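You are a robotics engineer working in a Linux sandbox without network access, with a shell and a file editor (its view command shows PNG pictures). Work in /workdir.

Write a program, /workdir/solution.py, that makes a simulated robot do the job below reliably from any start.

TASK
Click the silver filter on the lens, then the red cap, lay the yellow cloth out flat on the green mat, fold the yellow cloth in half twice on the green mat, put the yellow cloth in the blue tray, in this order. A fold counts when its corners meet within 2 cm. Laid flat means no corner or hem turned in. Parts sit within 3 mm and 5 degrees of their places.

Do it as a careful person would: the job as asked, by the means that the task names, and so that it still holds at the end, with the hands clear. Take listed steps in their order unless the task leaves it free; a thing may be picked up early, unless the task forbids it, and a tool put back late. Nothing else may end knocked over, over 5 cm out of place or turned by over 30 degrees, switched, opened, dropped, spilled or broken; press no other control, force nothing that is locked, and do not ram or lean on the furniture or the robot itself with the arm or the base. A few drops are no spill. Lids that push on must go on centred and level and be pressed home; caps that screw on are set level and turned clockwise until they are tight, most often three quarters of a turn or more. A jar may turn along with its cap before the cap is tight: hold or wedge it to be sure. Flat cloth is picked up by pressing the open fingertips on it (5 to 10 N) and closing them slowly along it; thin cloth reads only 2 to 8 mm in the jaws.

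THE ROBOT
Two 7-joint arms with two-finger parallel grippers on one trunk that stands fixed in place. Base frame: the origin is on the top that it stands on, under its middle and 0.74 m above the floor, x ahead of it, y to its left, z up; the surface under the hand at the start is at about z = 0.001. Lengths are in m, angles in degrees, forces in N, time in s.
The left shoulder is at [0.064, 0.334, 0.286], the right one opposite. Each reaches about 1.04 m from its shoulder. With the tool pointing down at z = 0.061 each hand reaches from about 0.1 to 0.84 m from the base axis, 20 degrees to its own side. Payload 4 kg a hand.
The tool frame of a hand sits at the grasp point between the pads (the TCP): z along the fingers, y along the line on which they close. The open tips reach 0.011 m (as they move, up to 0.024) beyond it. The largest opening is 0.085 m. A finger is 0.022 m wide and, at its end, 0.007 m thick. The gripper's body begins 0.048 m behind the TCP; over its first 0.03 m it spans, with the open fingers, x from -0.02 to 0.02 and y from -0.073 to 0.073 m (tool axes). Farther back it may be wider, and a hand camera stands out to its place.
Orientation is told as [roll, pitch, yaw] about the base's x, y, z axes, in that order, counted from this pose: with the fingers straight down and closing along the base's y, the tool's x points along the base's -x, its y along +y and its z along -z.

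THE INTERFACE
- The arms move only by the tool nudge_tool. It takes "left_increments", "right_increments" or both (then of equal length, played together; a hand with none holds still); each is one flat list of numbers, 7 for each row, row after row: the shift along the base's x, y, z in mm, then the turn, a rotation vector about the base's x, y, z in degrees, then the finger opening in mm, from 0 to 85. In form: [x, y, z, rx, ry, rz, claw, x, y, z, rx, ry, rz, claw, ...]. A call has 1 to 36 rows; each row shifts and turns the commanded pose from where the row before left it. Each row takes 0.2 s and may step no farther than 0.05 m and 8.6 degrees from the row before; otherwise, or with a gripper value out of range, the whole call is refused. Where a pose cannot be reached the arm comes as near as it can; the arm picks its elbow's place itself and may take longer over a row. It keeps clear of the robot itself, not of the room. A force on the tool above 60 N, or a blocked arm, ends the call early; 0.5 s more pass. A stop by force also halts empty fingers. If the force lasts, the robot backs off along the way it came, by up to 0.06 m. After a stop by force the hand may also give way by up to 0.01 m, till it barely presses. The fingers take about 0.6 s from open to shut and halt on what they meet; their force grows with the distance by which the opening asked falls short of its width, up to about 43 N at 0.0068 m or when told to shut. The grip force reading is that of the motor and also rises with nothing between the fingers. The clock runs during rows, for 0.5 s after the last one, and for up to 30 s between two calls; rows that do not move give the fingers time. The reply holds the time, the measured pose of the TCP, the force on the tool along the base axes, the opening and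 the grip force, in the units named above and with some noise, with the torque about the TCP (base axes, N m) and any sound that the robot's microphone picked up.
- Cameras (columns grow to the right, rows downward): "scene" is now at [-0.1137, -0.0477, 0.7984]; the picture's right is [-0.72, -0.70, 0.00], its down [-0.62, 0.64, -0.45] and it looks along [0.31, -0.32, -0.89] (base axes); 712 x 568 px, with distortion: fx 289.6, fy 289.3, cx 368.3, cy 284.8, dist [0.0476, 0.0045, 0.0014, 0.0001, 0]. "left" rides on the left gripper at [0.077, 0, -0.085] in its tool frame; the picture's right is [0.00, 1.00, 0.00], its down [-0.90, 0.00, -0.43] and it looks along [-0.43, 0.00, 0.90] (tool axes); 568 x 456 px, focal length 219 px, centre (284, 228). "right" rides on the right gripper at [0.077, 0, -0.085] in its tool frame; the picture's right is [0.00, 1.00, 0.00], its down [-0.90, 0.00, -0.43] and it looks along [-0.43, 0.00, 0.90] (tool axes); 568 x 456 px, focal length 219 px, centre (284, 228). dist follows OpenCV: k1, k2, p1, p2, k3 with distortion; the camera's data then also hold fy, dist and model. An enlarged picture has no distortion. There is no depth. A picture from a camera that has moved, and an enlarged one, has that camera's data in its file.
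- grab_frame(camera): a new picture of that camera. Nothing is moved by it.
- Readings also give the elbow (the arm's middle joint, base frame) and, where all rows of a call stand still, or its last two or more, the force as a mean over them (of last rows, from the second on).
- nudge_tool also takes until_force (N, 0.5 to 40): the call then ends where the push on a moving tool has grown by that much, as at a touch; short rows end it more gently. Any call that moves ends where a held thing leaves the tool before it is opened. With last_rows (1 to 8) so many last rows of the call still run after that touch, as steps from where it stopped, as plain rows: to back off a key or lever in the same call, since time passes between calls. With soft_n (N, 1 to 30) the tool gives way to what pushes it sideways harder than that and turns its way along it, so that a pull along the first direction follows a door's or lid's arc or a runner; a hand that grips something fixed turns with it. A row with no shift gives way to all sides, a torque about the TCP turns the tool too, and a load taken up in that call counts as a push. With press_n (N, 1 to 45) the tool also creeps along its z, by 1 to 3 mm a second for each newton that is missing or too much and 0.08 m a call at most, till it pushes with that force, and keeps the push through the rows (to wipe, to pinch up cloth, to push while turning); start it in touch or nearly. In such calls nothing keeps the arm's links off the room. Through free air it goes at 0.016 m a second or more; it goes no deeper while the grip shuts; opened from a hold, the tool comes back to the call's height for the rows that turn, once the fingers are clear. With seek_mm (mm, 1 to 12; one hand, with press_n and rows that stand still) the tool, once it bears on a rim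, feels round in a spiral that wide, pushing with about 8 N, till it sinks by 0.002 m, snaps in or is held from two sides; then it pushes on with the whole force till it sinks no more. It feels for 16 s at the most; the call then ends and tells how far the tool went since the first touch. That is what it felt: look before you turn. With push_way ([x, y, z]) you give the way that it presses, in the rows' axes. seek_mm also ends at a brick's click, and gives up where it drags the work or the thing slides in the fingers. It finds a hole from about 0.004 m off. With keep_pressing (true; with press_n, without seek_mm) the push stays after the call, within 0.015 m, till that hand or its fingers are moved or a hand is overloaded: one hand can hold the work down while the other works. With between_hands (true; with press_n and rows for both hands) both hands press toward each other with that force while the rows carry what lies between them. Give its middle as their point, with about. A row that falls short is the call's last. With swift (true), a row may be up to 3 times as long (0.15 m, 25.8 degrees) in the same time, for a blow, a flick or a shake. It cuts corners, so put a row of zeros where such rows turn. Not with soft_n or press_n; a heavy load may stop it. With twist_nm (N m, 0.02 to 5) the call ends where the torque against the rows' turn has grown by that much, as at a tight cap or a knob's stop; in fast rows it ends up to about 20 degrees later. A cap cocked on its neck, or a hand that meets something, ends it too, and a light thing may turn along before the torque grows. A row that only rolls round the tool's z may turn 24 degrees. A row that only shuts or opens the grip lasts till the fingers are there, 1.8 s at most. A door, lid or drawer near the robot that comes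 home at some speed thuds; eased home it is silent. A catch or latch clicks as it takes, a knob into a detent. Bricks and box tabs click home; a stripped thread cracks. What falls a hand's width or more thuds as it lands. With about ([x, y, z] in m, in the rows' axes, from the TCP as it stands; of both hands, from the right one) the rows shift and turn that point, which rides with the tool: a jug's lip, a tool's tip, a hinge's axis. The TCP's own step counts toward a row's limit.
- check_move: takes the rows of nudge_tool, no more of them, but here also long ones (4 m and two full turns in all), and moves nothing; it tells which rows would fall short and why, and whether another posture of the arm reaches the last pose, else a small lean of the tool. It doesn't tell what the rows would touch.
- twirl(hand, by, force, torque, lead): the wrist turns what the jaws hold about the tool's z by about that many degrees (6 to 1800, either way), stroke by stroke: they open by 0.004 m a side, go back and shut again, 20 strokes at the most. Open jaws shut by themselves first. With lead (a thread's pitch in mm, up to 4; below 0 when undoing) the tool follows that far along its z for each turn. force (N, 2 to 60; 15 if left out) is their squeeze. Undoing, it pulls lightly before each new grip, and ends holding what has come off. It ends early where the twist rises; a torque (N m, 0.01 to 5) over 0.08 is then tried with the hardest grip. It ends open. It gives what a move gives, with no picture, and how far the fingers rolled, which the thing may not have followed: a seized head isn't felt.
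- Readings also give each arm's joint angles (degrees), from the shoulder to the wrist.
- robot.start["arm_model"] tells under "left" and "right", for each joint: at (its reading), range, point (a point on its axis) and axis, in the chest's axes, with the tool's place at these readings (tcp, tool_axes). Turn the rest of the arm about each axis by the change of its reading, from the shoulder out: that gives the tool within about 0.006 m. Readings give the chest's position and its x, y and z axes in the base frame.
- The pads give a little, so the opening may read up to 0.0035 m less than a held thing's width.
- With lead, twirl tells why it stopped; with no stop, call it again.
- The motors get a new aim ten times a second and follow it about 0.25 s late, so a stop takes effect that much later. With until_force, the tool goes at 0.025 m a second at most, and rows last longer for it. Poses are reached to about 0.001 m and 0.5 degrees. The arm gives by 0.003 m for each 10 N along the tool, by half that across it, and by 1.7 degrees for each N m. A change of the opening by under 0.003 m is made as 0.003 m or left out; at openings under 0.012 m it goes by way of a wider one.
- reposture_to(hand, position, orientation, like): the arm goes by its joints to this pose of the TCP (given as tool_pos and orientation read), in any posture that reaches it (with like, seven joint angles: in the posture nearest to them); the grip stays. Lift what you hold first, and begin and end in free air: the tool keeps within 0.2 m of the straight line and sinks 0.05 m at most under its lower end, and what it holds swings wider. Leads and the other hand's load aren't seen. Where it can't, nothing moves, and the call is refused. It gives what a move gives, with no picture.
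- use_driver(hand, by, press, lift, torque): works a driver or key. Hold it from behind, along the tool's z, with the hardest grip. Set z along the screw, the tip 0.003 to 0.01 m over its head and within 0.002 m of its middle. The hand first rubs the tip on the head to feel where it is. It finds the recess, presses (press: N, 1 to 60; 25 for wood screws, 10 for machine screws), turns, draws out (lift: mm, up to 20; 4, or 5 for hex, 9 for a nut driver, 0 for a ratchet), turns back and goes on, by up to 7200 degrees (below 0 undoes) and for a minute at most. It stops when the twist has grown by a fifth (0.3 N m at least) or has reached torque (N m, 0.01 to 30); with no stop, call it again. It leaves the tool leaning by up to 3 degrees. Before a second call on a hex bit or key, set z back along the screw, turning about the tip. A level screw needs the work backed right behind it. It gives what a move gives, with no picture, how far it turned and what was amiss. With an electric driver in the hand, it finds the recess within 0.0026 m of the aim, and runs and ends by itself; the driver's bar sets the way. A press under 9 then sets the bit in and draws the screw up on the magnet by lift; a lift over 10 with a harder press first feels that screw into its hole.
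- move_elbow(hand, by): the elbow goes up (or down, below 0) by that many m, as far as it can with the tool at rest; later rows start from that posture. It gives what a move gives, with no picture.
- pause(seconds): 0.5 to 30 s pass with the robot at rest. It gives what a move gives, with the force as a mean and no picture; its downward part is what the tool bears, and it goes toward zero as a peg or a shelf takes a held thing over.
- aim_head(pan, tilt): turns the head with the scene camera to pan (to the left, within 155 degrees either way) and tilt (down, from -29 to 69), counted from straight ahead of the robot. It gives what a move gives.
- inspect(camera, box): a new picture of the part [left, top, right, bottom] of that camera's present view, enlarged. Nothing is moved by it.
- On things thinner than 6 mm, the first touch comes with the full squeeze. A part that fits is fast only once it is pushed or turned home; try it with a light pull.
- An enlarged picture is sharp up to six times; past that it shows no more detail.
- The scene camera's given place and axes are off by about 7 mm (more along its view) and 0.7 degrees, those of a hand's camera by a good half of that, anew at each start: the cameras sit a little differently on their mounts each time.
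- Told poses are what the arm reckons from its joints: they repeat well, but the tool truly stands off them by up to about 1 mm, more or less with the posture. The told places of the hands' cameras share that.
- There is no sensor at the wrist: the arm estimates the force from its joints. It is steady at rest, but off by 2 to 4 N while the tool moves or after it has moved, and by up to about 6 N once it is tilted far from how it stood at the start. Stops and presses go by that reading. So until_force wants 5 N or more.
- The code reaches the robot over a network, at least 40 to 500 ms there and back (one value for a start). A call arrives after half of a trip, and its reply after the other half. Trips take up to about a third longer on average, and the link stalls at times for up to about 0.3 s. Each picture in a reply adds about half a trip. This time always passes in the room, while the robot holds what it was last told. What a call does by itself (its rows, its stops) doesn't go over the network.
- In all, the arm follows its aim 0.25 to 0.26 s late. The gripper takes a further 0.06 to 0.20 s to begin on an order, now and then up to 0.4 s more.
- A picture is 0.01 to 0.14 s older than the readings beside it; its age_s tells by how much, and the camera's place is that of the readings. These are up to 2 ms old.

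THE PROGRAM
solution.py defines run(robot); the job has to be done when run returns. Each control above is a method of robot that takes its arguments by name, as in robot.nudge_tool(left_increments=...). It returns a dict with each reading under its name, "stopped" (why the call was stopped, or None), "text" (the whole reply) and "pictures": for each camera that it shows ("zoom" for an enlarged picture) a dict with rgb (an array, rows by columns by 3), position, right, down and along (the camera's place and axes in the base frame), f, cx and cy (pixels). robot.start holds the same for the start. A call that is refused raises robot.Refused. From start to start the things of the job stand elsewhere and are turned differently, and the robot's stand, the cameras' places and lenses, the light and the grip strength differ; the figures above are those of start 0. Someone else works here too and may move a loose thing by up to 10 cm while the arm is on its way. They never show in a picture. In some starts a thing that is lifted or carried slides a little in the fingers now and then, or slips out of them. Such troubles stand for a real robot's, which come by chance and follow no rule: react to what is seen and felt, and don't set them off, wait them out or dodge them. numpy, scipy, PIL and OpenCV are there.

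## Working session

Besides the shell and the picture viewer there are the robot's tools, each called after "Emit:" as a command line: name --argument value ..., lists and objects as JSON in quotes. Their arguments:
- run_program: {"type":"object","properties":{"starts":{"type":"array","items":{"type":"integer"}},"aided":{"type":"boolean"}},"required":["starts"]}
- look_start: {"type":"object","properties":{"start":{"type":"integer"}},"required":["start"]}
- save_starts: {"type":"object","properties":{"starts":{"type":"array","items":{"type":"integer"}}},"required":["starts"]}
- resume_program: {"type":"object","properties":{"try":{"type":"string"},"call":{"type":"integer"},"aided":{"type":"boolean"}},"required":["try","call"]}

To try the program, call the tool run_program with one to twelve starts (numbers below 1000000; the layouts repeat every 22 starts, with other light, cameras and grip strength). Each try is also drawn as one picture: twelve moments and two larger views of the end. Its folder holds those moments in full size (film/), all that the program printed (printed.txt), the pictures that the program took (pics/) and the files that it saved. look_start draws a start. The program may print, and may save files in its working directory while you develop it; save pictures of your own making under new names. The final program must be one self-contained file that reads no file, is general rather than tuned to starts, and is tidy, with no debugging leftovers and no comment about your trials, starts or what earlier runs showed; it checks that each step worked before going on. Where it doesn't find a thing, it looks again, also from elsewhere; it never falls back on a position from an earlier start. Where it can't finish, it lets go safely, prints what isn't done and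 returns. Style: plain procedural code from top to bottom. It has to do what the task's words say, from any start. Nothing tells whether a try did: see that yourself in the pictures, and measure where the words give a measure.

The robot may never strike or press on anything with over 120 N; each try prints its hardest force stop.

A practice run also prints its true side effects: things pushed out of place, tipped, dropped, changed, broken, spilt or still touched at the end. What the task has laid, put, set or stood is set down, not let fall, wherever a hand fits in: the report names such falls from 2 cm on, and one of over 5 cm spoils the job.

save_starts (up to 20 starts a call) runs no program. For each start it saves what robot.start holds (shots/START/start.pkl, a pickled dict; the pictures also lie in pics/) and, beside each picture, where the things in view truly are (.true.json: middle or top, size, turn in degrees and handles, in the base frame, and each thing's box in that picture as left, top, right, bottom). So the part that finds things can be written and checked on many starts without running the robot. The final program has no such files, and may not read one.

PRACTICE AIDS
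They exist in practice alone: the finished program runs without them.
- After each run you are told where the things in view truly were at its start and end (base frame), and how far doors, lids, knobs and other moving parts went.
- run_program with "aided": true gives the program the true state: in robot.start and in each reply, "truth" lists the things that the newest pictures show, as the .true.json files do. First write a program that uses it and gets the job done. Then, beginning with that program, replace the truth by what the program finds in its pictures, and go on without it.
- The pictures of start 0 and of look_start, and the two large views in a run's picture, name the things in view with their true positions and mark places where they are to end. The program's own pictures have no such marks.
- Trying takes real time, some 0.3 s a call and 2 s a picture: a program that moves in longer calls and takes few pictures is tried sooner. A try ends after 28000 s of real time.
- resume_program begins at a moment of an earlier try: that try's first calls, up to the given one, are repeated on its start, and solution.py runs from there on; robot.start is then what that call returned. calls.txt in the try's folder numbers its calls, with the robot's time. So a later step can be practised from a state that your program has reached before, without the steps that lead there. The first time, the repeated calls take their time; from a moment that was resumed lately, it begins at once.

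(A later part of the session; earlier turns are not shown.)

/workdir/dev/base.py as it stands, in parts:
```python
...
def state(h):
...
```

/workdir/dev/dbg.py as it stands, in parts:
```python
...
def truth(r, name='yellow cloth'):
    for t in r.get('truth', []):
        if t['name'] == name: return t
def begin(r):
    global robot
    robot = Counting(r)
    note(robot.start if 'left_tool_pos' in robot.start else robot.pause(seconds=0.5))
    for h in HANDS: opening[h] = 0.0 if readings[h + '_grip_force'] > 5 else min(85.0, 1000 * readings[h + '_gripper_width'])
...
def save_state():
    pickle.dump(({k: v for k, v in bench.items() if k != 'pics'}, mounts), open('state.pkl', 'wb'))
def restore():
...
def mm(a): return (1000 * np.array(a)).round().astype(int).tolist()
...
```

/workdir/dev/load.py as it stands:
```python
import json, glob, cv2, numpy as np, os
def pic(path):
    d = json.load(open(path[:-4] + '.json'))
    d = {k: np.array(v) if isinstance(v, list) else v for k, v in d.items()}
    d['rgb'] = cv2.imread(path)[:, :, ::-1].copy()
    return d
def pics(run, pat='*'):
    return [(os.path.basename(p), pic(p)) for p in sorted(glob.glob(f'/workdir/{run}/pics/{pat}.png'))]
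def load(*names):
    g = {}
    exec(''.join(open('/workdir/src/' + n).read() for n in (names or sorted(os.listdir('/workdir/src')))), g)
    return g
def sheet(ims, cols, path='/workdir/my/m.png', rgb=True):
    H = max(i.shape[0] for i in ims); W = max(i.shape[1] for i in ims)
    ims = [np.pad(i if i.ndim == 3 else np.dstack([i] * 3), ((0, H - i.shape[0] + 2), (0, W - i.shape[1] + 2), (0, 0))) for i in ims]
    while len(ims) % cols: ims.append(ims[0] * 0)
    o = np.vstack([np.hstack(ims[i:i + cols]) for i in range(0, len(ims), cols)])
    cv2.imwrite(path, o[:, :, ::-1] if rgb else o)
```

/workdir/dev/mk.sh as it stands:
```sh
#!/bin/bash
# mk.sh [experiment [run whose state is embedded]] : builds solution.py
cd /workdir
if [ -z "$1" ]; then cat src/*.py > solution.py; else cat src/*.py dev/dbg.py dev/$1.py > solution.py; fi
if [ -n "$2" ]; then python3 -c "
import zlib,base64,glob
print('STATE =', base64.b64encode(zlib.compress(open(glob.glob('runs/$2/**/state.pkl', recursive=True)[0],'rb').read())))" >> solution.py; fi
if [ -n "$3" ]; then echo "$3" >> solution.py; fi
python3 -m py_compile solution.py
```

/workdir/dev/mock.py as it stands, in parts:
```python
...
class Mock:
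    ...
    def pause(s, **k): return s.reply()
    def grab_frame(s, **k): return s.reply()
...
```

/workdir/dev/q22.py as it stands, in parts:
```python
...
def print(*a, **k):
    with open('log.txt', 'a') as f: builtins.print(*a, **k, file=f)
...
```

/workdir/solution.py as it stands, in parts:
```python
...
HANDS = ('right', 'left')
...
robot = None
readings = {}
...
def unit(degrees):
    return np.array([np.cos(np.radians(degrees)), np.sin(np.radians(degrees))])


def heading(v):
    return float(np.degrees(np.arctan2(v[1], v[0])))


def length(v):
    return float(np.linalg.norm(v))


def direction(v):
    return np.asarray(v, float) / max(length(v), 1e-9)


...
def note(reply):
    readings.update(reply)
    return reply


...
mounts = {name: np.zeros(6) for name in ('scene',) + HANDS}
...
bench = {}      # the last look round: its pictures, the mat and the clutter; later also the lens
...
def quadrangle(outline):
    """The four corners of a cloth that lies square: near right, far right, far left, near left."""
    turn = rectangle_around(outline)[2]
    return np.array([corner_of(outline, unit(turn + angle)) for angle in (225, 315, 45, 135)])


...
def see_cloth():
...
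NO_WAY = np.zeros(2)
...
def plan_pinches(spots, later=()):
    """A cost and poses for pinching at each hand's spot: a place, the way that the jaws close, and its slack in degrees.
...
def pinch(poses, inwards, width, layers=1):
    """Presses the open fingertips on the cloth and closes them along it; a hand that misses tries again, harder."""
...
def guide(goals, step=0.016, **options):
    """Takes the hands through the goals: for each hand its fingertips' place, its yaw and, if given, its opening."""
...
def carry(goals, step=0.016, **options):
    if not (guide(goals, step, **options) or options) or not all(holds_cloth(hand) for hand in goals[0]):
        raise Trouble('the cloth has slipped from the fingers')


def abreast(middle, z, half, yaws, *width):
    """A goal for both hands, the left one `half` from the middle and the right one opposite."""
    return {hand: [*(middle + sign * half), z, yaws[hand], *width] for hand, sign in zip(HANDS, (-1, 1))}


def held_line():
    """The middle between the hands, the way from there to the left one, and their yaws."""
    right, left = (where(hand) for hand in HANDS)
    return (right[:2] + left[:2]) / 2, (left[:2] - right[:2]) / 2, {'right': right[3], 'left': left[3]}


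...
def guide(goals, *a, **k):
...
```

View /workdir/my/m.png

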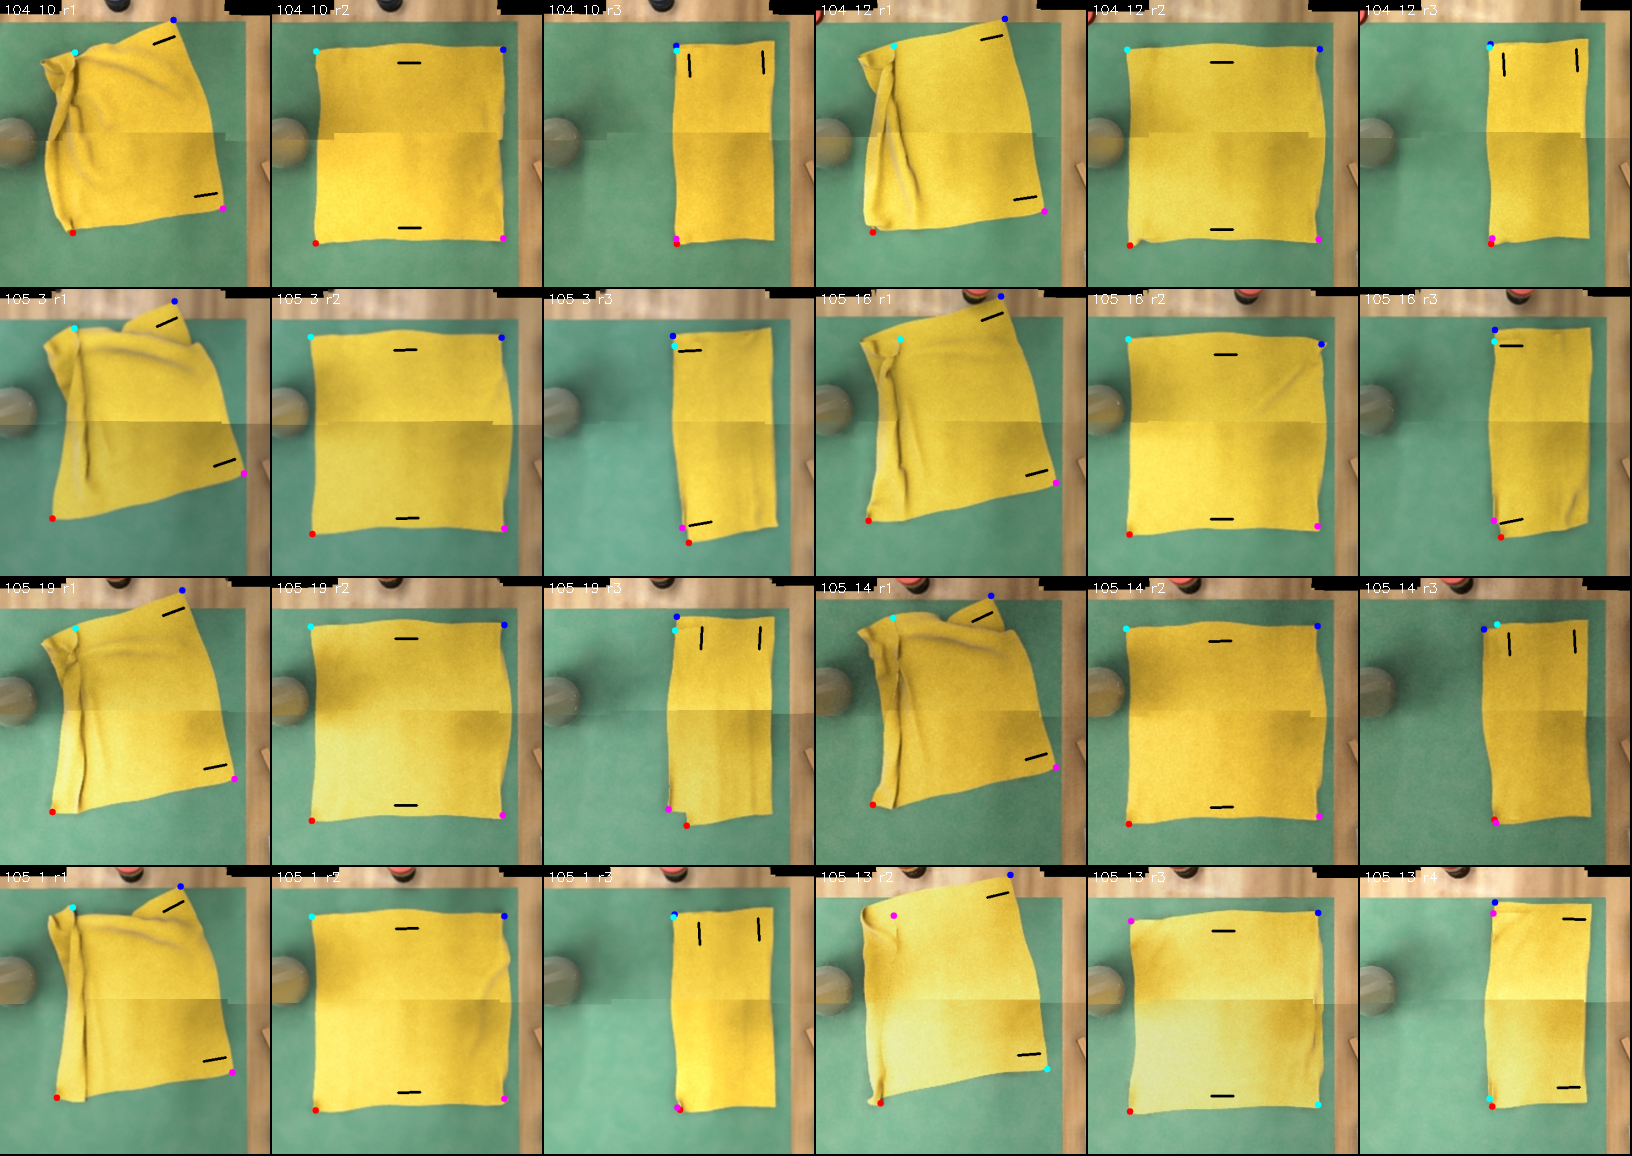

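```bash
cd /workdir; sed -n 74,95p runs/104_start10/calls.txt | cut -c1-200; echo; sed -n 107,128p runs/105_start3/calls.txt | cut -c1-200; diff <(sed -n '/^def pinch/,/^def let_go/p;/^def guide/,/^def carry/p' runs/104_start10/solution.py) <(sed -n '/^def pinch/,/^def let_go/p;/^def guide/,/^def carry/p' runs/105_start3/solution.py); grep -h "lay_out\|draw_open" runs/104_start10/log.txt runs/104_start12/log.txt runs/105_start3/log.txt runs/105_start16/log.txt runs/105_start19/log.txt | cut -c1-120
```

```text
74 244.2 s reposture_to
75 248.0 s reposture_to
76 249.4 s nudge_tool
77 249.7 s grab_frame
78 251.5 s nudge_tool
79 259.6 s nudge_tool
80 261.0 s nudge_tool
81 262.8 s nudge_tool
82 267.2 s nudge_tool
83 272.6 s nudge_tool
84 274.9 s nudge_tool
85 278.2 s nudge_tool
86 278.5 s grab_frame
87 281.5 s reposture_to
88 283.1 s nudge_tool
89 287.9 s reposture_to
90 288.2 s grab_frame
91 291.9 s reposture_to
92 292.2 s grab_frame
93 293.4 s grab_frame
94 306.6 s reposture_to
95 314.3 s reposture_to

107 302.3 s reposture_to
108 306.4 s reposture_to
109 307.9 s nudge_tool
110 308.2 s grab_frame
111 310.0 s nudge_tool
112 318.4 s nudge_tool
113 319.9 s nudge_tool
114 322.1 s nudge_tool
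115 326.6 s nudge_tool
116 331.9 s nudge_tool
117 334.2 s nudge_tool
118 337.5 s nudge_tool
119 337.9 s grab_frame
120 340.9 s reposture_to
121 342.3 s nudge_tool
122 347.3 s reposture_to
123 347.6 s grab_frame
124 351.2 s reposture_to
125 351.5 s grab_frame
126 352.8 s grab_frame
127 357.2 s reposture_to
128 361.2 s reposture_to
35a36,52
> def guide(goals, *a, **k):
>     import sys
>     f = sys._getframe(1)
>     if f.f_code.co_name == 'fold_again':
>         tcs('landed'); L = f.f_locals
>         print('  HANDS', str([mm(where(h)[:2]) for h in HANDS] + [mm(L['ends'][h]) for h in HANDS] + [mm(L['way'])]).replace(' ', ''))
>     r = _guide(goals, *a, **k)
>     if f.f_code.co_name == 'fold_again': tcs('released')
>     return r
> def run(r):
>     watch_cloth(LIMIT)
>     trace('click_on', lambda res, n, *_: n + ' #%d' % CALLS[0])
>     trace('lies_in_tray')
>     try: _run(Counting(r))
>     except KeyError: print('LIMIT')
>     tcs('end')
> LIMIT=9
    draw_open [(139,-426,101,-5,24),(273,-190,-49,0,0)] [32, 32]
    lay_out [(414,-424,278,0,0),(338,-143,112,0,0)] [26, 26]
    draw_open [(141,-426,106,-7,23),(291,-201,-54,0,0)] [24, 36]
    lay_out [(420,-430,279,0,0),(359,-138,103,0,0)] [28, 24]
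    draw_open [(135,-541,59,5,8),(270,-304,126,0,0)] hf [20, 28]
    lay_out [(448,-421,109,0,0),(343,-165,113,0,0)]  [24, 24]
    draw_open [(324,-532,100,0,0),(305,-217,93,0,0)] hh [28, 32]
    draw_open [(235,-503,60,1,3),(234,-203,92,0,0)] fh [28, 64]
    lay_out [(318,-498,96,0,0),(277,-204,102,0,0)]  [28, 28]
    draw_open [(322,-524,102,0,0),(313,-205,88,0,0)] hh [60, 60]
    draw_open [(240,-500,52,2,2),(241,-204,92,0,0)] fh [44, 36]
    draw_open [(95,-526,52,7,9),(246,-293,121,0,0)] hf    ! 177.2 ['right hand out of reach, approached as far as the ar
    lay_out [(441,-444,104,0,0),(360,-160,110,-5,14)]  [27, 31]
    draw_open [(315,-532,101,0,0),(315,-213,91,0,0)] hh [23, 105]
    draw_open [(240,-502,53,0,0),(243,-217,103,0,0)] fh [43, 82]
    draw_open [(327,-499,94,0,0),(287,-209,136,-6,6)] hf [27, 55]
    draw_open [(442,-525,179,12,0),(184,-470,97,4,-33)] hf    ! 559.2 ["left hand out of reach, approached as far as the
    draw_open [(445,-518,221,0,0),(426,-251,126,0,0)] ff [23, 27]
    lay_out [(415,-481,92,0,0),(391,-181,95,0,0)]  [27, 27]
    draw_open [(142,-487,53,13,17),(280,-252,125,0,0)] hf [27, 30]
    lay_out [(431,-449,102,0,0),(355,-167,111,0,0)]  [27, 27]
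    draw_open [(426,-332,224,0,0),(303,-206,178,0,0)] fh [27, 65]
    draw_open [(271,-684,79,0,0),(362,-519,109,12,-34)] ff miss ['left']    ! 779.2 ['stopped in row 9 (left hand): the 
    draw_open [(260,-677,131,0,0),(364,-521,107,11,-34)] ff miss ['left'] miss ['left'] miss ['left']   TROUBLE 874 the 
    draw_open [(261,-606,69,0,0),(365,-521,109,12,-34)] ff miss ['left'] miss ['left']    ! 950.9 ['stopped in row 7 (le
```

```bash
cd /workdir; cat > dev/f1b.py <<'E'
import sys,glob,re,ast,numpy as np
for run in sys.argv[1:]:
  for R in sorted(glob.glob('/workdir/runs/%s_*'%run),key=lambda r:int(r.split('start')[1])):
    L=[l.strip() for l in open(R+'/log.txt')]; prev=None
    T={int(l.split()[0]):float(l.split()[1]) for l in open(R+'/calls.txt') if l[0].isdigit()}
    for i,l in enumerate(L):
        q=re.search(r'see_cloth #(\d+) \(a([\d.]+).*,(\[\[.*\]\])\)\)',l)
        if q:
            cur=(float(q[2]),np.array(ast.literal_eval(q[3]))); n=int(q[1])
            if prev and prev[0]>0.9 and pin and cur[0]<0.62 and abs(pin[0][0]-290)<40:
                C=prev[1][:,:2]; E=cur[1]
                nr,fr,fl,nl=[np.argmax(C@np.array(d)) for d in ((-1,-1),(1,-1),(1,1),(-1,1))]
                d=np.diff([T[k] for k in range(n-16,n-6)])
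                print(R[14:].ljust(12),np.round(d,1),'skew',int((C[fr]+C[fl]-C[nr]-C[nl])[1]/2),'shear',(E[nr]-E[fr])[1],(E[nl]-E[fl])[1],'corners',nr,fr,fl,nl)
            prev=cur; pin=None
        q=re.match(r'fold\S* (\[\(.*?\)\])\s*(.*)',l)
        if q: pin=ast.literal_eval(q[1]); w=q[2]
E
python3 dev/f1b.py 103 104 105 | cut -c1-220
```

```text
103_start0   [3.8 0.2 0.3 0.3 4.9 0.2 2.5 3.2 0.2] skew 3 shear -9 -7 corners 0 1 2 3
103_start2   [3.9 0.4 0.5 0.6 5.1 0.3 2.5 3.3 0.4] skew 6 shear -12 -6 corners 0 1 2 3
103_start10  [3.9 0.3 0.5 0.5 5.  0.3 2.4 3.4 0.3] skew 2 shear -9 -8 corners 0 1 2 3
103_start11  [3.8 0.2 0.2 0.2 4.9 0.2 2.2 3.4 0.1] skew 3 shear -12 -7 corners 0 1 2 3
103_start13  [3.6 0.1 0.1 0.1 4.7 0.1 2.1 3.1 0.1] skew 4 shear -9 -7 corners 0 1 2 3
104_start0   [1.6 8.1 1.8 1.7 4.4 5.2 2.1 3.2 0.2] skew 1 shear -6 -7 corners 0 1 2 3
104_start4   [1.7 8.6 1.4 1.7 4.4 5.2 2.2 3.2 0.3] skew 2 shear 8 5 corners 1 0 3 2
104_start6   [1.7 8.  1.5 1.8 4.6 5.4 2.3 3.3 0.3] skew 4 shear -8 -13 corners 0 1 2 3
104_start10  [1.8 8.1 1.4 1.8 4.4 5.4 2.3 3.3 0.3] skew 6 shear -9 -9 corners 0 1 2 3
104_start11  [1.6 8.2 1.5 1.7 4.4 5.3 2.1 3.2 0.1] skew -1 shear -8 -7 corners 0 1 2 3
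104_start12  [1.5 7.8 1.3 1.5 4.3 5.1 2.1 3.1 0.1] skew 6 shear -10 -6 corners 0 1 2 3
105_start1   [2.  4.2 1.5 1.8 4.8 5.5 2.5 3.6 0.5] skew 11 shear -4 -5 corners 0 1 2 3
105_start3   [1.8 8.4 1.5 2.2 4.5 5.3 2.3 3.3 0.4] skew 4 shear -27 -18 corners 0 1 2 3
105_start3   [1.8 8.2 1.4 2.1 4.5 5.4 2.4 3.4 0.3] skew 15 shear -25 -27 corners 0 1 2 3
105_start4   [1.7 8.5 1.4 1.9 4.9 5.2 2.3 3.2 0.2] skew 17 shear -12 -25 corners 0 1 2 3
105_start7   [1.7 8.6 1.4 1.8 4.4 5.3 2.4 3.3 0.3] skew 25 shear -23 -12 corners 0 1 2 3
105_start7   [1.7 8.  1.5 1.6 4.5 5.3 2.3 3.2 0.3] skew 4 shear -1 -8 corners 1 0 3 2
105_start8   [1.5 7.7 1.3 1.4 4.3 5.2 2.  3.1 0.2] skew 21 shear -27 -38 corners 2 3 0 1
105_start9   [1.9 8.7 1.5 1.9 5.  5.3 2.3 3.4 0.4] skew 4 shear -12 -6 corners 0 1 2 3
105_start13  [1.4 7.6 1.2 1.9 4.2 5.1 2.1 3.  0.1] skew 13 shear -14 -20 corners 0 3 2 1
105_start14  [1.7 8.6 1.5 1.6 4.4 5.3 2.5 3.5 0.2] skew 9 shear 6 9 corners 0 1 2 3
105_start16  [1.6 8.3 1.5 2.1 4.4 5.2 2.2 3.2 0.2] skew 3 shear -30 -21 corners 0 1 2 3
105_start19  [1.8 8.  1.4 2.1 4.5 5.4 2.4 3.3 0.3] skew 6 shear -30 -25 corners 0 1 2 3
```

```bash
cd /workdir; cat > dev/states.py <<'E'
# states.py RUN_startN ... : appends a STATES table to solution.py
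import sys,zlib,base64,pickle
T=[]
for r in sys.argv[1:]:
    b,m=pickle.load(open('/workdir/runs/%s/state.pkl'%r,'rb')); b.pop('views',0); b.pop('scene',0); T.append((b,m))
open('/workdir/solution.py','a').write('\nSTATES = %r\n'%base64.b64encode(zlib.compress(pickle.dumps(T))))
E
cat >> dev/dbg.py <<'E'
def restore_any():
    lens = np.array(truth(robot.grab_frame(camera='scene'), 'zoom lens')['centre'][:2])
    b, m = min(pickle.loads(zlib.decompress(base64.b64decode(STATES))), key=lambda s: length(s[0]['lens'] - lens))
    bench.update(b, pics=[]); mounts.update(m)
E
sed -i "s/if k != 'pics'}, mounts)/if k not in ('pics', 'views', 'scene')}, mounts)/" dev/dbg.py
cat > dev/q33.py <<'E'
def rel(tag):
    t = truth(robot.grab_frame(camera='scene'))
    if not t: return print(tag, None)
    E = np.array(t['own_corners']); nr, fr, fl, nl = IDX
    print(tag, 'half', mm(length(held_line()[1])), 'R', mm(E[nr] - E[fr]), 'L', mm(E[nl] - E[fl]), 'z', mm(E[[nr, fr, nl, fl], 2]), 'F', [readings[h + '_force'][1] for h in HANDS], t['lies_open'])
def run(r):
    global IDX
    begin(r); restore_any()
    outline = see_cloth()
    C = np.array(truth(robot.grab_frame(camera='scene'))['own_corners'])[:, :2]
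    IDX = [np.argmax(C @ np.array(d)) for d in ((-1, -1), (1, -1), (1, 1), (-1, 1))]
    rel('flat')
    corners = quadrangle(outline)
    middles = corners[[0, 3]] / 2 + corners[[1, 2]] / 2
    across = direction(middles[1] - middles[0])
    ahead = unit(heading(across) - 90)
    cost, poses = plan_pinches({hand: (middle + sign * 0.025 * across - 0.002 * ahead, ahead, 0) for hand, middle, sign in zip(HANDS, middles, (1, -1))})
    pinch(poses, dict.fromkeys(HANDS, NO_WAY), 40); rel('pinched')
    middle, half, yaws = held_line()
    carry([abreast(middle, 0.04, half, yaws)]); rel('low')
    carry([abreast(middle, 0.21, half, yaws)]); rel('up')
    for s in (-4, 0, 2, 4, 6, 8, 4, 0, -4):
        guide([abreast(middle, 0.21, half + s / 1000 * across, yaws)], 0.003); note(robot.pause(seconds=1)); rel('s%d' % s)
E
dev/mk.sh q33; python3 dev/states.py 105_start3 105_start8
```

```text
(no output)
```

Emit:
resume_program --try "105_start3" --call 106 --aided true

```text
start 3: the program ran to its end; ended at 367 s after 47 calls; force stops 0; side effects: lens cloth is still touched; picture: runs/106_start3/film.png
truly, at the start (base frame, m): zoom lens middle [0.227, -0.059, 0.033], turned -151.0 degrees; silver filter middle [0.128, -0.099, 0.011], turned 117.0 degrees; red cap middle [0.02, -0.126, 0.007], turned 120.0 degrees; yellow cloth middle [0.238, -0.47, 0.012], its own corners [[0.097, -0.547, 0.015], [0.243, -0.685, 0.003], [0.319, -0.378, 0.003], [0.306, -0.275, 0.01]], 43% lying open; green mat top [0.228, -0.43, 0.002], turned 90.0 degrees; lens tray top [0.145, -0.835, 0.004], turned -87.0 degrees; white stock carton middle [0.558, -0.6, 0.038], turned -84.0 degrees; dusting brush middle [0.548, -0.481, 0.004], turned -65.0 degrees; dust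 blower middle [0.568, -0.37, 0.063], turned 90.0 degrees; white stock carton middle [0.57, -0.678, 0.038], turned -93.0 degrees; white stock carton middle [0.563, -0.24, 0.03], turned -86.0 degrees; white stock carton middle [0.558, -0.756, 0.038], turned -88.0 degrees
truly, at the end (base frame, m): zoom lens middle [0.226, -0.06, 0.033], turned -151.0 degrees; silver filter middle [0.226, -0.06, 0.067], turned 102.0 degrees; red cap middle [0.226, -0.06, 0.075], turned 75.0 degrees; yellow cloth middle [0.284, -0.359, 0.123], its own corners [[0.258, -0.548, 0.056], [0.263, -0.525, 0.025], [0.27, -0.173, 0.062], [0.265, -0.194, 0.057]], 15% lying open; green mat top [0.228, -0.43, 0.002], turned 90.0 degrees; lens tray top [0.145, -0.835, 0.004], turned -87.0 degrees; white stock carton middle [0.558, -0.6, 0.038], turned -84.0 degrees; white stock carton middle [0.563, -0.24, 0.03], turned -86.0 degrees; dusting brush middle [0.548, -0.481, 0.004], turned -65.0 degrees; dust blower middle [0.568, -0.37, 0.063], turned 90.0 degrees; white stock carton middle [0.57, -0.678, 0.038], turned -93.0 degrees; white stock carton middle [0.558, -0.756, 0.038], turned -88.0 degrees; blue patch plug middle [0.138, 0.095, 0.008], turned -25.0 degrees; blue tray middle [0.145, -0.835, 0.014], turned -87.0 degrees; yellow patch plug middle [0.068, 0.075, 0.008], turned -25.0 degrees; green patch plug middle [0.103, 0.12, 0.008], turned -25.0 degrees
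flat half 353 R [-349, -10, 0] L [-347, 1, -2] z [5, 5, 3, 5] F [-0.2, -0.9] 0.99
pinched half 151 R [-322, -16, 1] L [-311, -13, -2] z [5, 4, 3, 5] F [1.1, -3.4] 0.9
low half 153 R [-318, -16, 1] L [-302, -14, -1] z [5, 4, 3, 4] F [0.5, -0.9] 0.88
up half 151 R [-4, -20, 30] L [-6, -17, -3] z [56, 26, 59, 62] F [0.1, -1.8] 0.12
s-4 half 147 R [-5, -19, 30] L [-10, -21, -2] z [56, 26, 60, 62] F [-0.2, -1.1] 0.15
s0 half 151 R [-5, -20, 29] L [-7, -17, -2] z [56, 27, 59, 61] F [0.2, -1.8] 0.13
s2 half 153 R [-4, -20, 29] L [-6, -17, -4] z [54, 25, 58, 62] F [0.7, -2.8] 0.11
s4 half 155 R [-5, -21, 30] L [-6, -17, -5] z [55, 25, 56, 61] F [0.9, -2.1] 0.11
s6 half 157 R [-8, -23, 31] L [-8, -19, -6] z [56, 25, 56, 62] F [1.8, -3.0] 0.11
s8 half 159 R [-3, -24, 31] L [-11, -21, -8] z [55, 24, 55, 63] F [1.3, -3.4] 0.1
s4 half 156 R [-2, -23, 30] L [-8, -19, -7] z [54, 24, 55, 62] F [-1.5, 0.4] 0.11
s0 half 151 R [-3, -24, 30] L [-5, -20, -6] z [55, 25, 56, 62] F [-1.3, -0.5] 0.14
s-4 half 148 R [-5, -23, 31] L [-5, -21, -5] z [56, 25, 57, 62] F [-1.5, -0.8] 0.15
```

```bash
cd /workdir; ls -d runs/106*; cat runs/106*/printed.txt | cut -c1-200
```

```text
runs/106_start3
flat half 353 R [-349, -10, 0] L [-347, 1, -2] z [5, 5, 3, 5] F [-0.2, -0.9] 0.99
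pinched half 151 R [-322, -16, 1] L [-311, -13, -2] z [5, 4, 3, 5] F [1.1, -3.4] 0.9
low half 153 R [-318, -16, 1] L [-302, -14, -1] z [5, 4, 3, 4] F [0.5, -0.9] 0.88
up half 151 R [-4, -20, 30] L [-6, -17, -3] z [56, 26, 59, 62] F [0.1, -1.8] 0.12
s-4 half 147 R [-5, -19, 30] L [-10, -21, -2] z [56, 26, 60, 62] F [-0.2, -1.1] 0.15
s0 half 151 R [-5, -20, 29] L [-7, -17, -2] z [56, 27, 59, 61] F [0.2, -1.8] 0.13
s2 half 153 R [-4, -20, 29] L [-6, -17, -4] z [54, 25, 58, 62] F [0.7, -2.8] 0.11
s4 half 155 R [-5, -21, 30] L [-6, -17, -5] z [55, 25, 56, 61] F [0.9, -2.1] 0.11
s6 half 157 R [-8, -23, 31] L [-8, -19, -6] z [56, 25, 56, 62] F [1.8, -3.0] 0.11
s8 half 159 R [-3, -24, 31] L [-11, -21, -8] z [55, 24, 55, 63] F [1.3, -3.4] 0.1
s4 half 156 R [-2, -23, 30] L [-8, -19, -7] z [54, 24, 55, 62] F [-1.5, 0.4] 0.11
s0 half 151 R [-3, -24, 30] L [-5, -20, -6] z [55, 25, 56, 62] F [-1.3, -0.5] 0.14
s-4 half 148 R [-5, -23, 31] L [-5, -21, -5] z [56, 25, 57, 62] F [-1.5, -0.8] 0.15
```

```bash
cd /workdir; python3 dev/fs.py 102 2; python3 dev/fs.py 105 2; cat dev/fs1.py | head -30; python3 dev/fs1.py 102
```

```text
0  hand -34 seen 1,1 | l 0,0,3 -3,6,16 -47,28,26 -44,6,13 | r 0,0,3 -1,5,13 6,24,13 -11,7,29 | s -3,-2,3 -4,2,10 4,24,5 0,4,19 
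1  hand -22 seen 12,8 | l 0,0,5 3,4,15 -28,8,39 -48,22,15 | r 0,0,5 4,2,7 4,2,10 0,12,21 | s -1,0,5 3,2,6 4,1,8 -3,7,13 
2  hand -24 seen 11,0 | l 0,0,3 3,-3,13 -24,3,43 -28,16,12 | r 0,0,3 3,-5,7 6,-1,7 -13,17,24 | s -2,0,3 2,-6,6 5,-1,6 -8,9,20 
4  hand -41 seen -6,-35 | l -6,-41,14 0,0,3 -57,-32,14 -65,-19,22 | r -6,-42,14 0,0,3 -42,-32,27 -8,-34,18 | s -8,-47,9 0,0,3 -34,-39,20 -10,-38,11 
6  hand -34 seen 1,0 | l 0,0,4 -2,15,16 -19,5,34 -45,14,13 | r 0,0,4 -1,15,15 -3,0,11 -22,14,27 | s 0,0,4 -1,15,13 -2,0,10 -6,11,20 
10 hand -14 seen 20,18 | l 0,0,3 9,11,10 -3,13,30 -18,36,13 | r 0,0,3 10,10,5 13,4,5 -5,44,25 | s -1,0,3 9,9,5 10,0,6 21,35,18 
11 hand -27 seen 9,10 | l 0,0,3 1,4,14 -44,8,24 -54,20,10 | r -1,0,3 2,2,8 8,4,15 -6,5,25 | s -1,0,3 1,2,8 6,2,11 -7,0,15 
12 hand -26 seen 8,7 | l 0,0,4 1,3,13 -42,5,20 -42,8,18 | r 0,0,4 1,2,10 2,0,21 -10,5,24 | s 0,-3,4 1,-3,5 9,-11,5 16,-1,11 
13 hand -35 seen 0,0 | l 0,0,3 1,3,7 -49,2,15 -44,10,10 | r 0,0,3 1,3,5 22,4,9 -1,16,26 | s 0,-2,3 1,0,5 24,-5,5 3,3,11 
16 hand -29 seen 6,3 | l 0,0,4 0,1,11 -44,5,23 -53,12,12 | r 0,0,4 0,0,6 3,0,16 -10,-1,22 | s 0,0,4 1,0,7 4,0,13 -10,-4,14 
1  hand -17 seen 17,10 | l 2,2,26 0,0,3 -37,7,14 -39,7,24 | r 5,-2,18 1,-1,3 0,3,29 9,-2,24 | s 8,-4,11 3,-1,3 0,-2,19 14,-2,14 
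4  hand -21 seen 14,11 | l 8,-2,13 0,0,10 -51,19,19 -31,9,30 | r 9,-3,11 0,0,9 -4,10,30 -5,12,25 | s 9,-3,11 0,0,9 -5,4,18 0,5,19 
7  hand -31 seen 5,-22 | l -1,-26,12 0,0,9 -24,10,31 -58,6,13 | r 0,-28,9 0,0,8 0,-7,11 -8,-7,32 | s 0,-29,5 1,1,7 1,-17,8 -7,-15,17 
9  hand -25 seen 10,-1 | l 8,-3,5 0,0,4 -52,7,19 -24,-1,41 | r 8,-5,6 0,0,3 0,-3,18 4,-4,16 | s 7,-6,5 -1,-1,3 -5,-6,14 3,-6,13 
14 hand -34 seen 2,0 | l -20,-18,16 0,0,8 -148,132,60 -36,16,15 | r -21,-18,18 0,0,7 -152,132,56 -9,13,21 | s -16,-21,14 3,0,5 -122,136,45 24,10,12 
19 hand -58 seen -21,-29 | l 0,0,9 -27,-34,14 -70,-22,20 -52,-23,27 | r 0,0,9 -27,-34,15 -34,-20,23 -38,-24,6 | s 0,0,9 -27,-37,11 -27,-26,9 -38,-24,6 
21 hand -18 seen 15,5 | l 7,-3,16 -6,1,39 -39,4,13 0,0,9 | r 15,-5,4 19,-2,4 7,1,26 5,0,3 | s 17,-4,3 18,-4,5 22,0,15 6,0,3 
import sys,glob,re,ast,numpy as np
# fold 1: upper minus lower corner (x, y, z) at both ends, per stage
for R in sorted(glob.glob('/workdir/runs/%s_*'%sys.argv[1]),key=lambda r:int(r.split('start')[1])):
    L=[l.strip() for l in open(R+'/log.txt')]
    for i,l in enumerate(L):
        if not l.startswith('HANDS'): continue
        hr,hl,er,el,way=map(np.array,ast.literal_eval(l.split()[1]))
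        if abs(way[1])>700: continue
        st=[]
        for m in L[i-1:]:
            q=re.match(r'TRUE (\w+) (\[\S+)',m) or re.search(r'(see_cloth).*,(\[\[.*\]\])\)\)',m)
            if q: st.append((q[1],np.array(ast.literal_eval(q[2]))))
            if 'see_cloth' in m: break
        ref=st[0][1]; print(R.split('start')[1].ljust(2),end='')
        for h,e in ((hr,er),(hl,el)):
            a,b=np.argsort(np.linalg.norm(ref[:,:2]-e,axis=1))[:2]
            f=lambda v:','.join('%d'%x for x in v)
            print(' || h',f(h-ref[a,:2]),'e',f(e-ref[a,:2]),' '.join(n[0]+' '+f([*(C[b]-C[a])[:2],C[b,2]]) for n,C in st),end='')
        print()
0  || h 32,36 e 6,-3 l 41,0,13 r 15,2,31 s 11,-5,17 || h 30,-52 e 1,2 l 39,-6,12 r 2,-6,15 s -2,-4,8
1  || h 30,35 e 3,0 l 47,0,11 r 23,-3,28 s 7,-6,14 || h 28,-52 e -1,-2 l 39,-12,10 r 7,-8,18 s 0,-5,11
2  || h 23,32 e -5,-3 l 35,-3,13 r 7,-7,20 s 1,-10,14 || h 29,-51 e 1,0 l 35,-8,10 r -18,-13,13 s -19,-9,9
4  || h 28,44 e 3,3 l 25,0,17 r -3,5,27 s -44,7,16 || h 33,-57 e 3,-2 l 60,-35,33 r 0,-7,10 s 2,-1,7
6  || h 25,39 e 0,0 l 39,10,21 r 19,4,23 s 17,2,16 || h 33,-52 e 2,-1 l 24,-10,11 r 21,-12,26 s -11,-8,15
8  || h 21,30 e -9,-7 l 30,-6,15 r 11,-7,23 s -9,-6,18 || h 25,-57 e -1,0 l 28,-13,15 r 13,-12,26 s -9,-10,12
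10 || h 30,38 e 4,-2 l 49,3,12 r 22,-3,23 s 13,-6,14 || h 28,-57 e -2,-3 l 29,-17,8 r -8,-19,18 s -24,-20,9
11 || h 31,35 e 4,-2 l 43,-1,14 r 15,-3,23 s 8,-6,16 || h 30,-51 e 1,-1 l 34,-7,15 r 7,-7,19 s 1,-4,11
12 || h 29,35 e 2,1 l 40,-3,16 r 16,-4,24 s 6,-3,17 || h 23,-50 e -6,-1 l 34,-9,12 r 3,-8,26 s 0,-3,13
13 || h 27,39 e 1,-1 l 40,2,13 r 17,-1,23 s 8,-3,16 || h 29,-50 e 0,2 l 26,-5,13 r -2,-9,18 s -5,-4,12
16 || h 30,35 e 2,1 l 38,1,15 r 12,0,20 s 3,-1,13 || h 31,-47 e 3,2 l 39,-5,13 r 4,-4,16 s 1,-1,8
```

```bash
cd /workdir; ls -t dev/q*.py | tr '\n' ' '; echo; for f in dev/q1[0-9].py dev/q2[0-9].py dev/q3[01].py; do echo "== $f $(wc -l < $f): $(grep -h '^def ' $f | sed 's/(.*//; s/def //' | tr '\n' ' ') $(grep -ho 'bite[^,;]\{0,25\}' $f | head -3 | tr '\n' ' ')"; done; for r in runs/0[5-9]*_start* ; do n=$(grep -h -m1 "return 2[0-9] + \|^BITE\|^def bite" -A2 $r/solution.py 2>/dev/null | grep -o "return.*\|BITE.*" | head -1); echo "${r:5:3} $n"; done | uniq | awk '{k=$0; sub(/^[0-9]+ /,"",k); if(k!=p) print; p=k}'
```

```text
dev/q33.py dev/q22.py dev/q32.py dev/q31.py dev/q30.py dev/q29.py dev/q28.py dev/q27.py dev/q26.py dev/q25.py dev/q24.py dev/q23.py dev/q21.py dev/q20.py dev/q19.py dev/q18.py dev/q17.py dev/q16.py dev/q15.py dev/q14.py dev/q3.py dev/q13.py dev/q12.py dev/q11.py dev/q8.py dev/q10.py dev/q9.py dev/q6.py dev/q7.py dev/q5.py dev/q4.py dev/q2.py dev/q1.py 
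== dev/q10.py 10: run  
== dev/q11.py 12: run  
== dev/q12.py 48: grasp fold run  bite bite - back - w / 2) / 1000 * bite + gap 
== dev/q13.py 29: grasp run  bite bite + gap bite - back - w / 2) / 1000 * 
== dev/q14.py 15: run  
== dev/q15.py 26: grasp run  bite bite + gap bite - w / 2) / 1000 * inward 
== dev/q16.py 6: run  
== dev/q17.py 12: run  
== dev/q18.py 26: grasp run  bite bite + gap bite - w / 2) / 1000 * inward 
== dev/q19.py 25: grasp run  
== dev/q20.py 12: run  
== dev/q21.py 10: run  
== dev/q22.py 21: print guide run  
== dev/q23.py 30: trial run  bite'] = lambda layers: b 
== dev/q24.py 17: shot guide run  
== dev/q25.py 37: tip_spot shot fold_again run  
== dev/q26.py 41: scoop_pose shot run  
== dev/q27.py 46: shot fold2 iron run  bite(times) + 8 
== dev/q28.py 8: iron run  
== dev/q29.py 38: side iron guide run  
== dev/q30.py 12: run  
== dev/q31.py 40: print fold lies_folded into_tray run  bite(2) + 8 
067 return 30 + 2 * layers
```

```bash
cd /workdir; python3 dev/t10.py 102 6 1.0; python3 - <<'E'
import cv2
i=cv2.imread('/workdir/my/m.png'); print(i.shape)
E
```

```text
(1012, 1518, 3)
```

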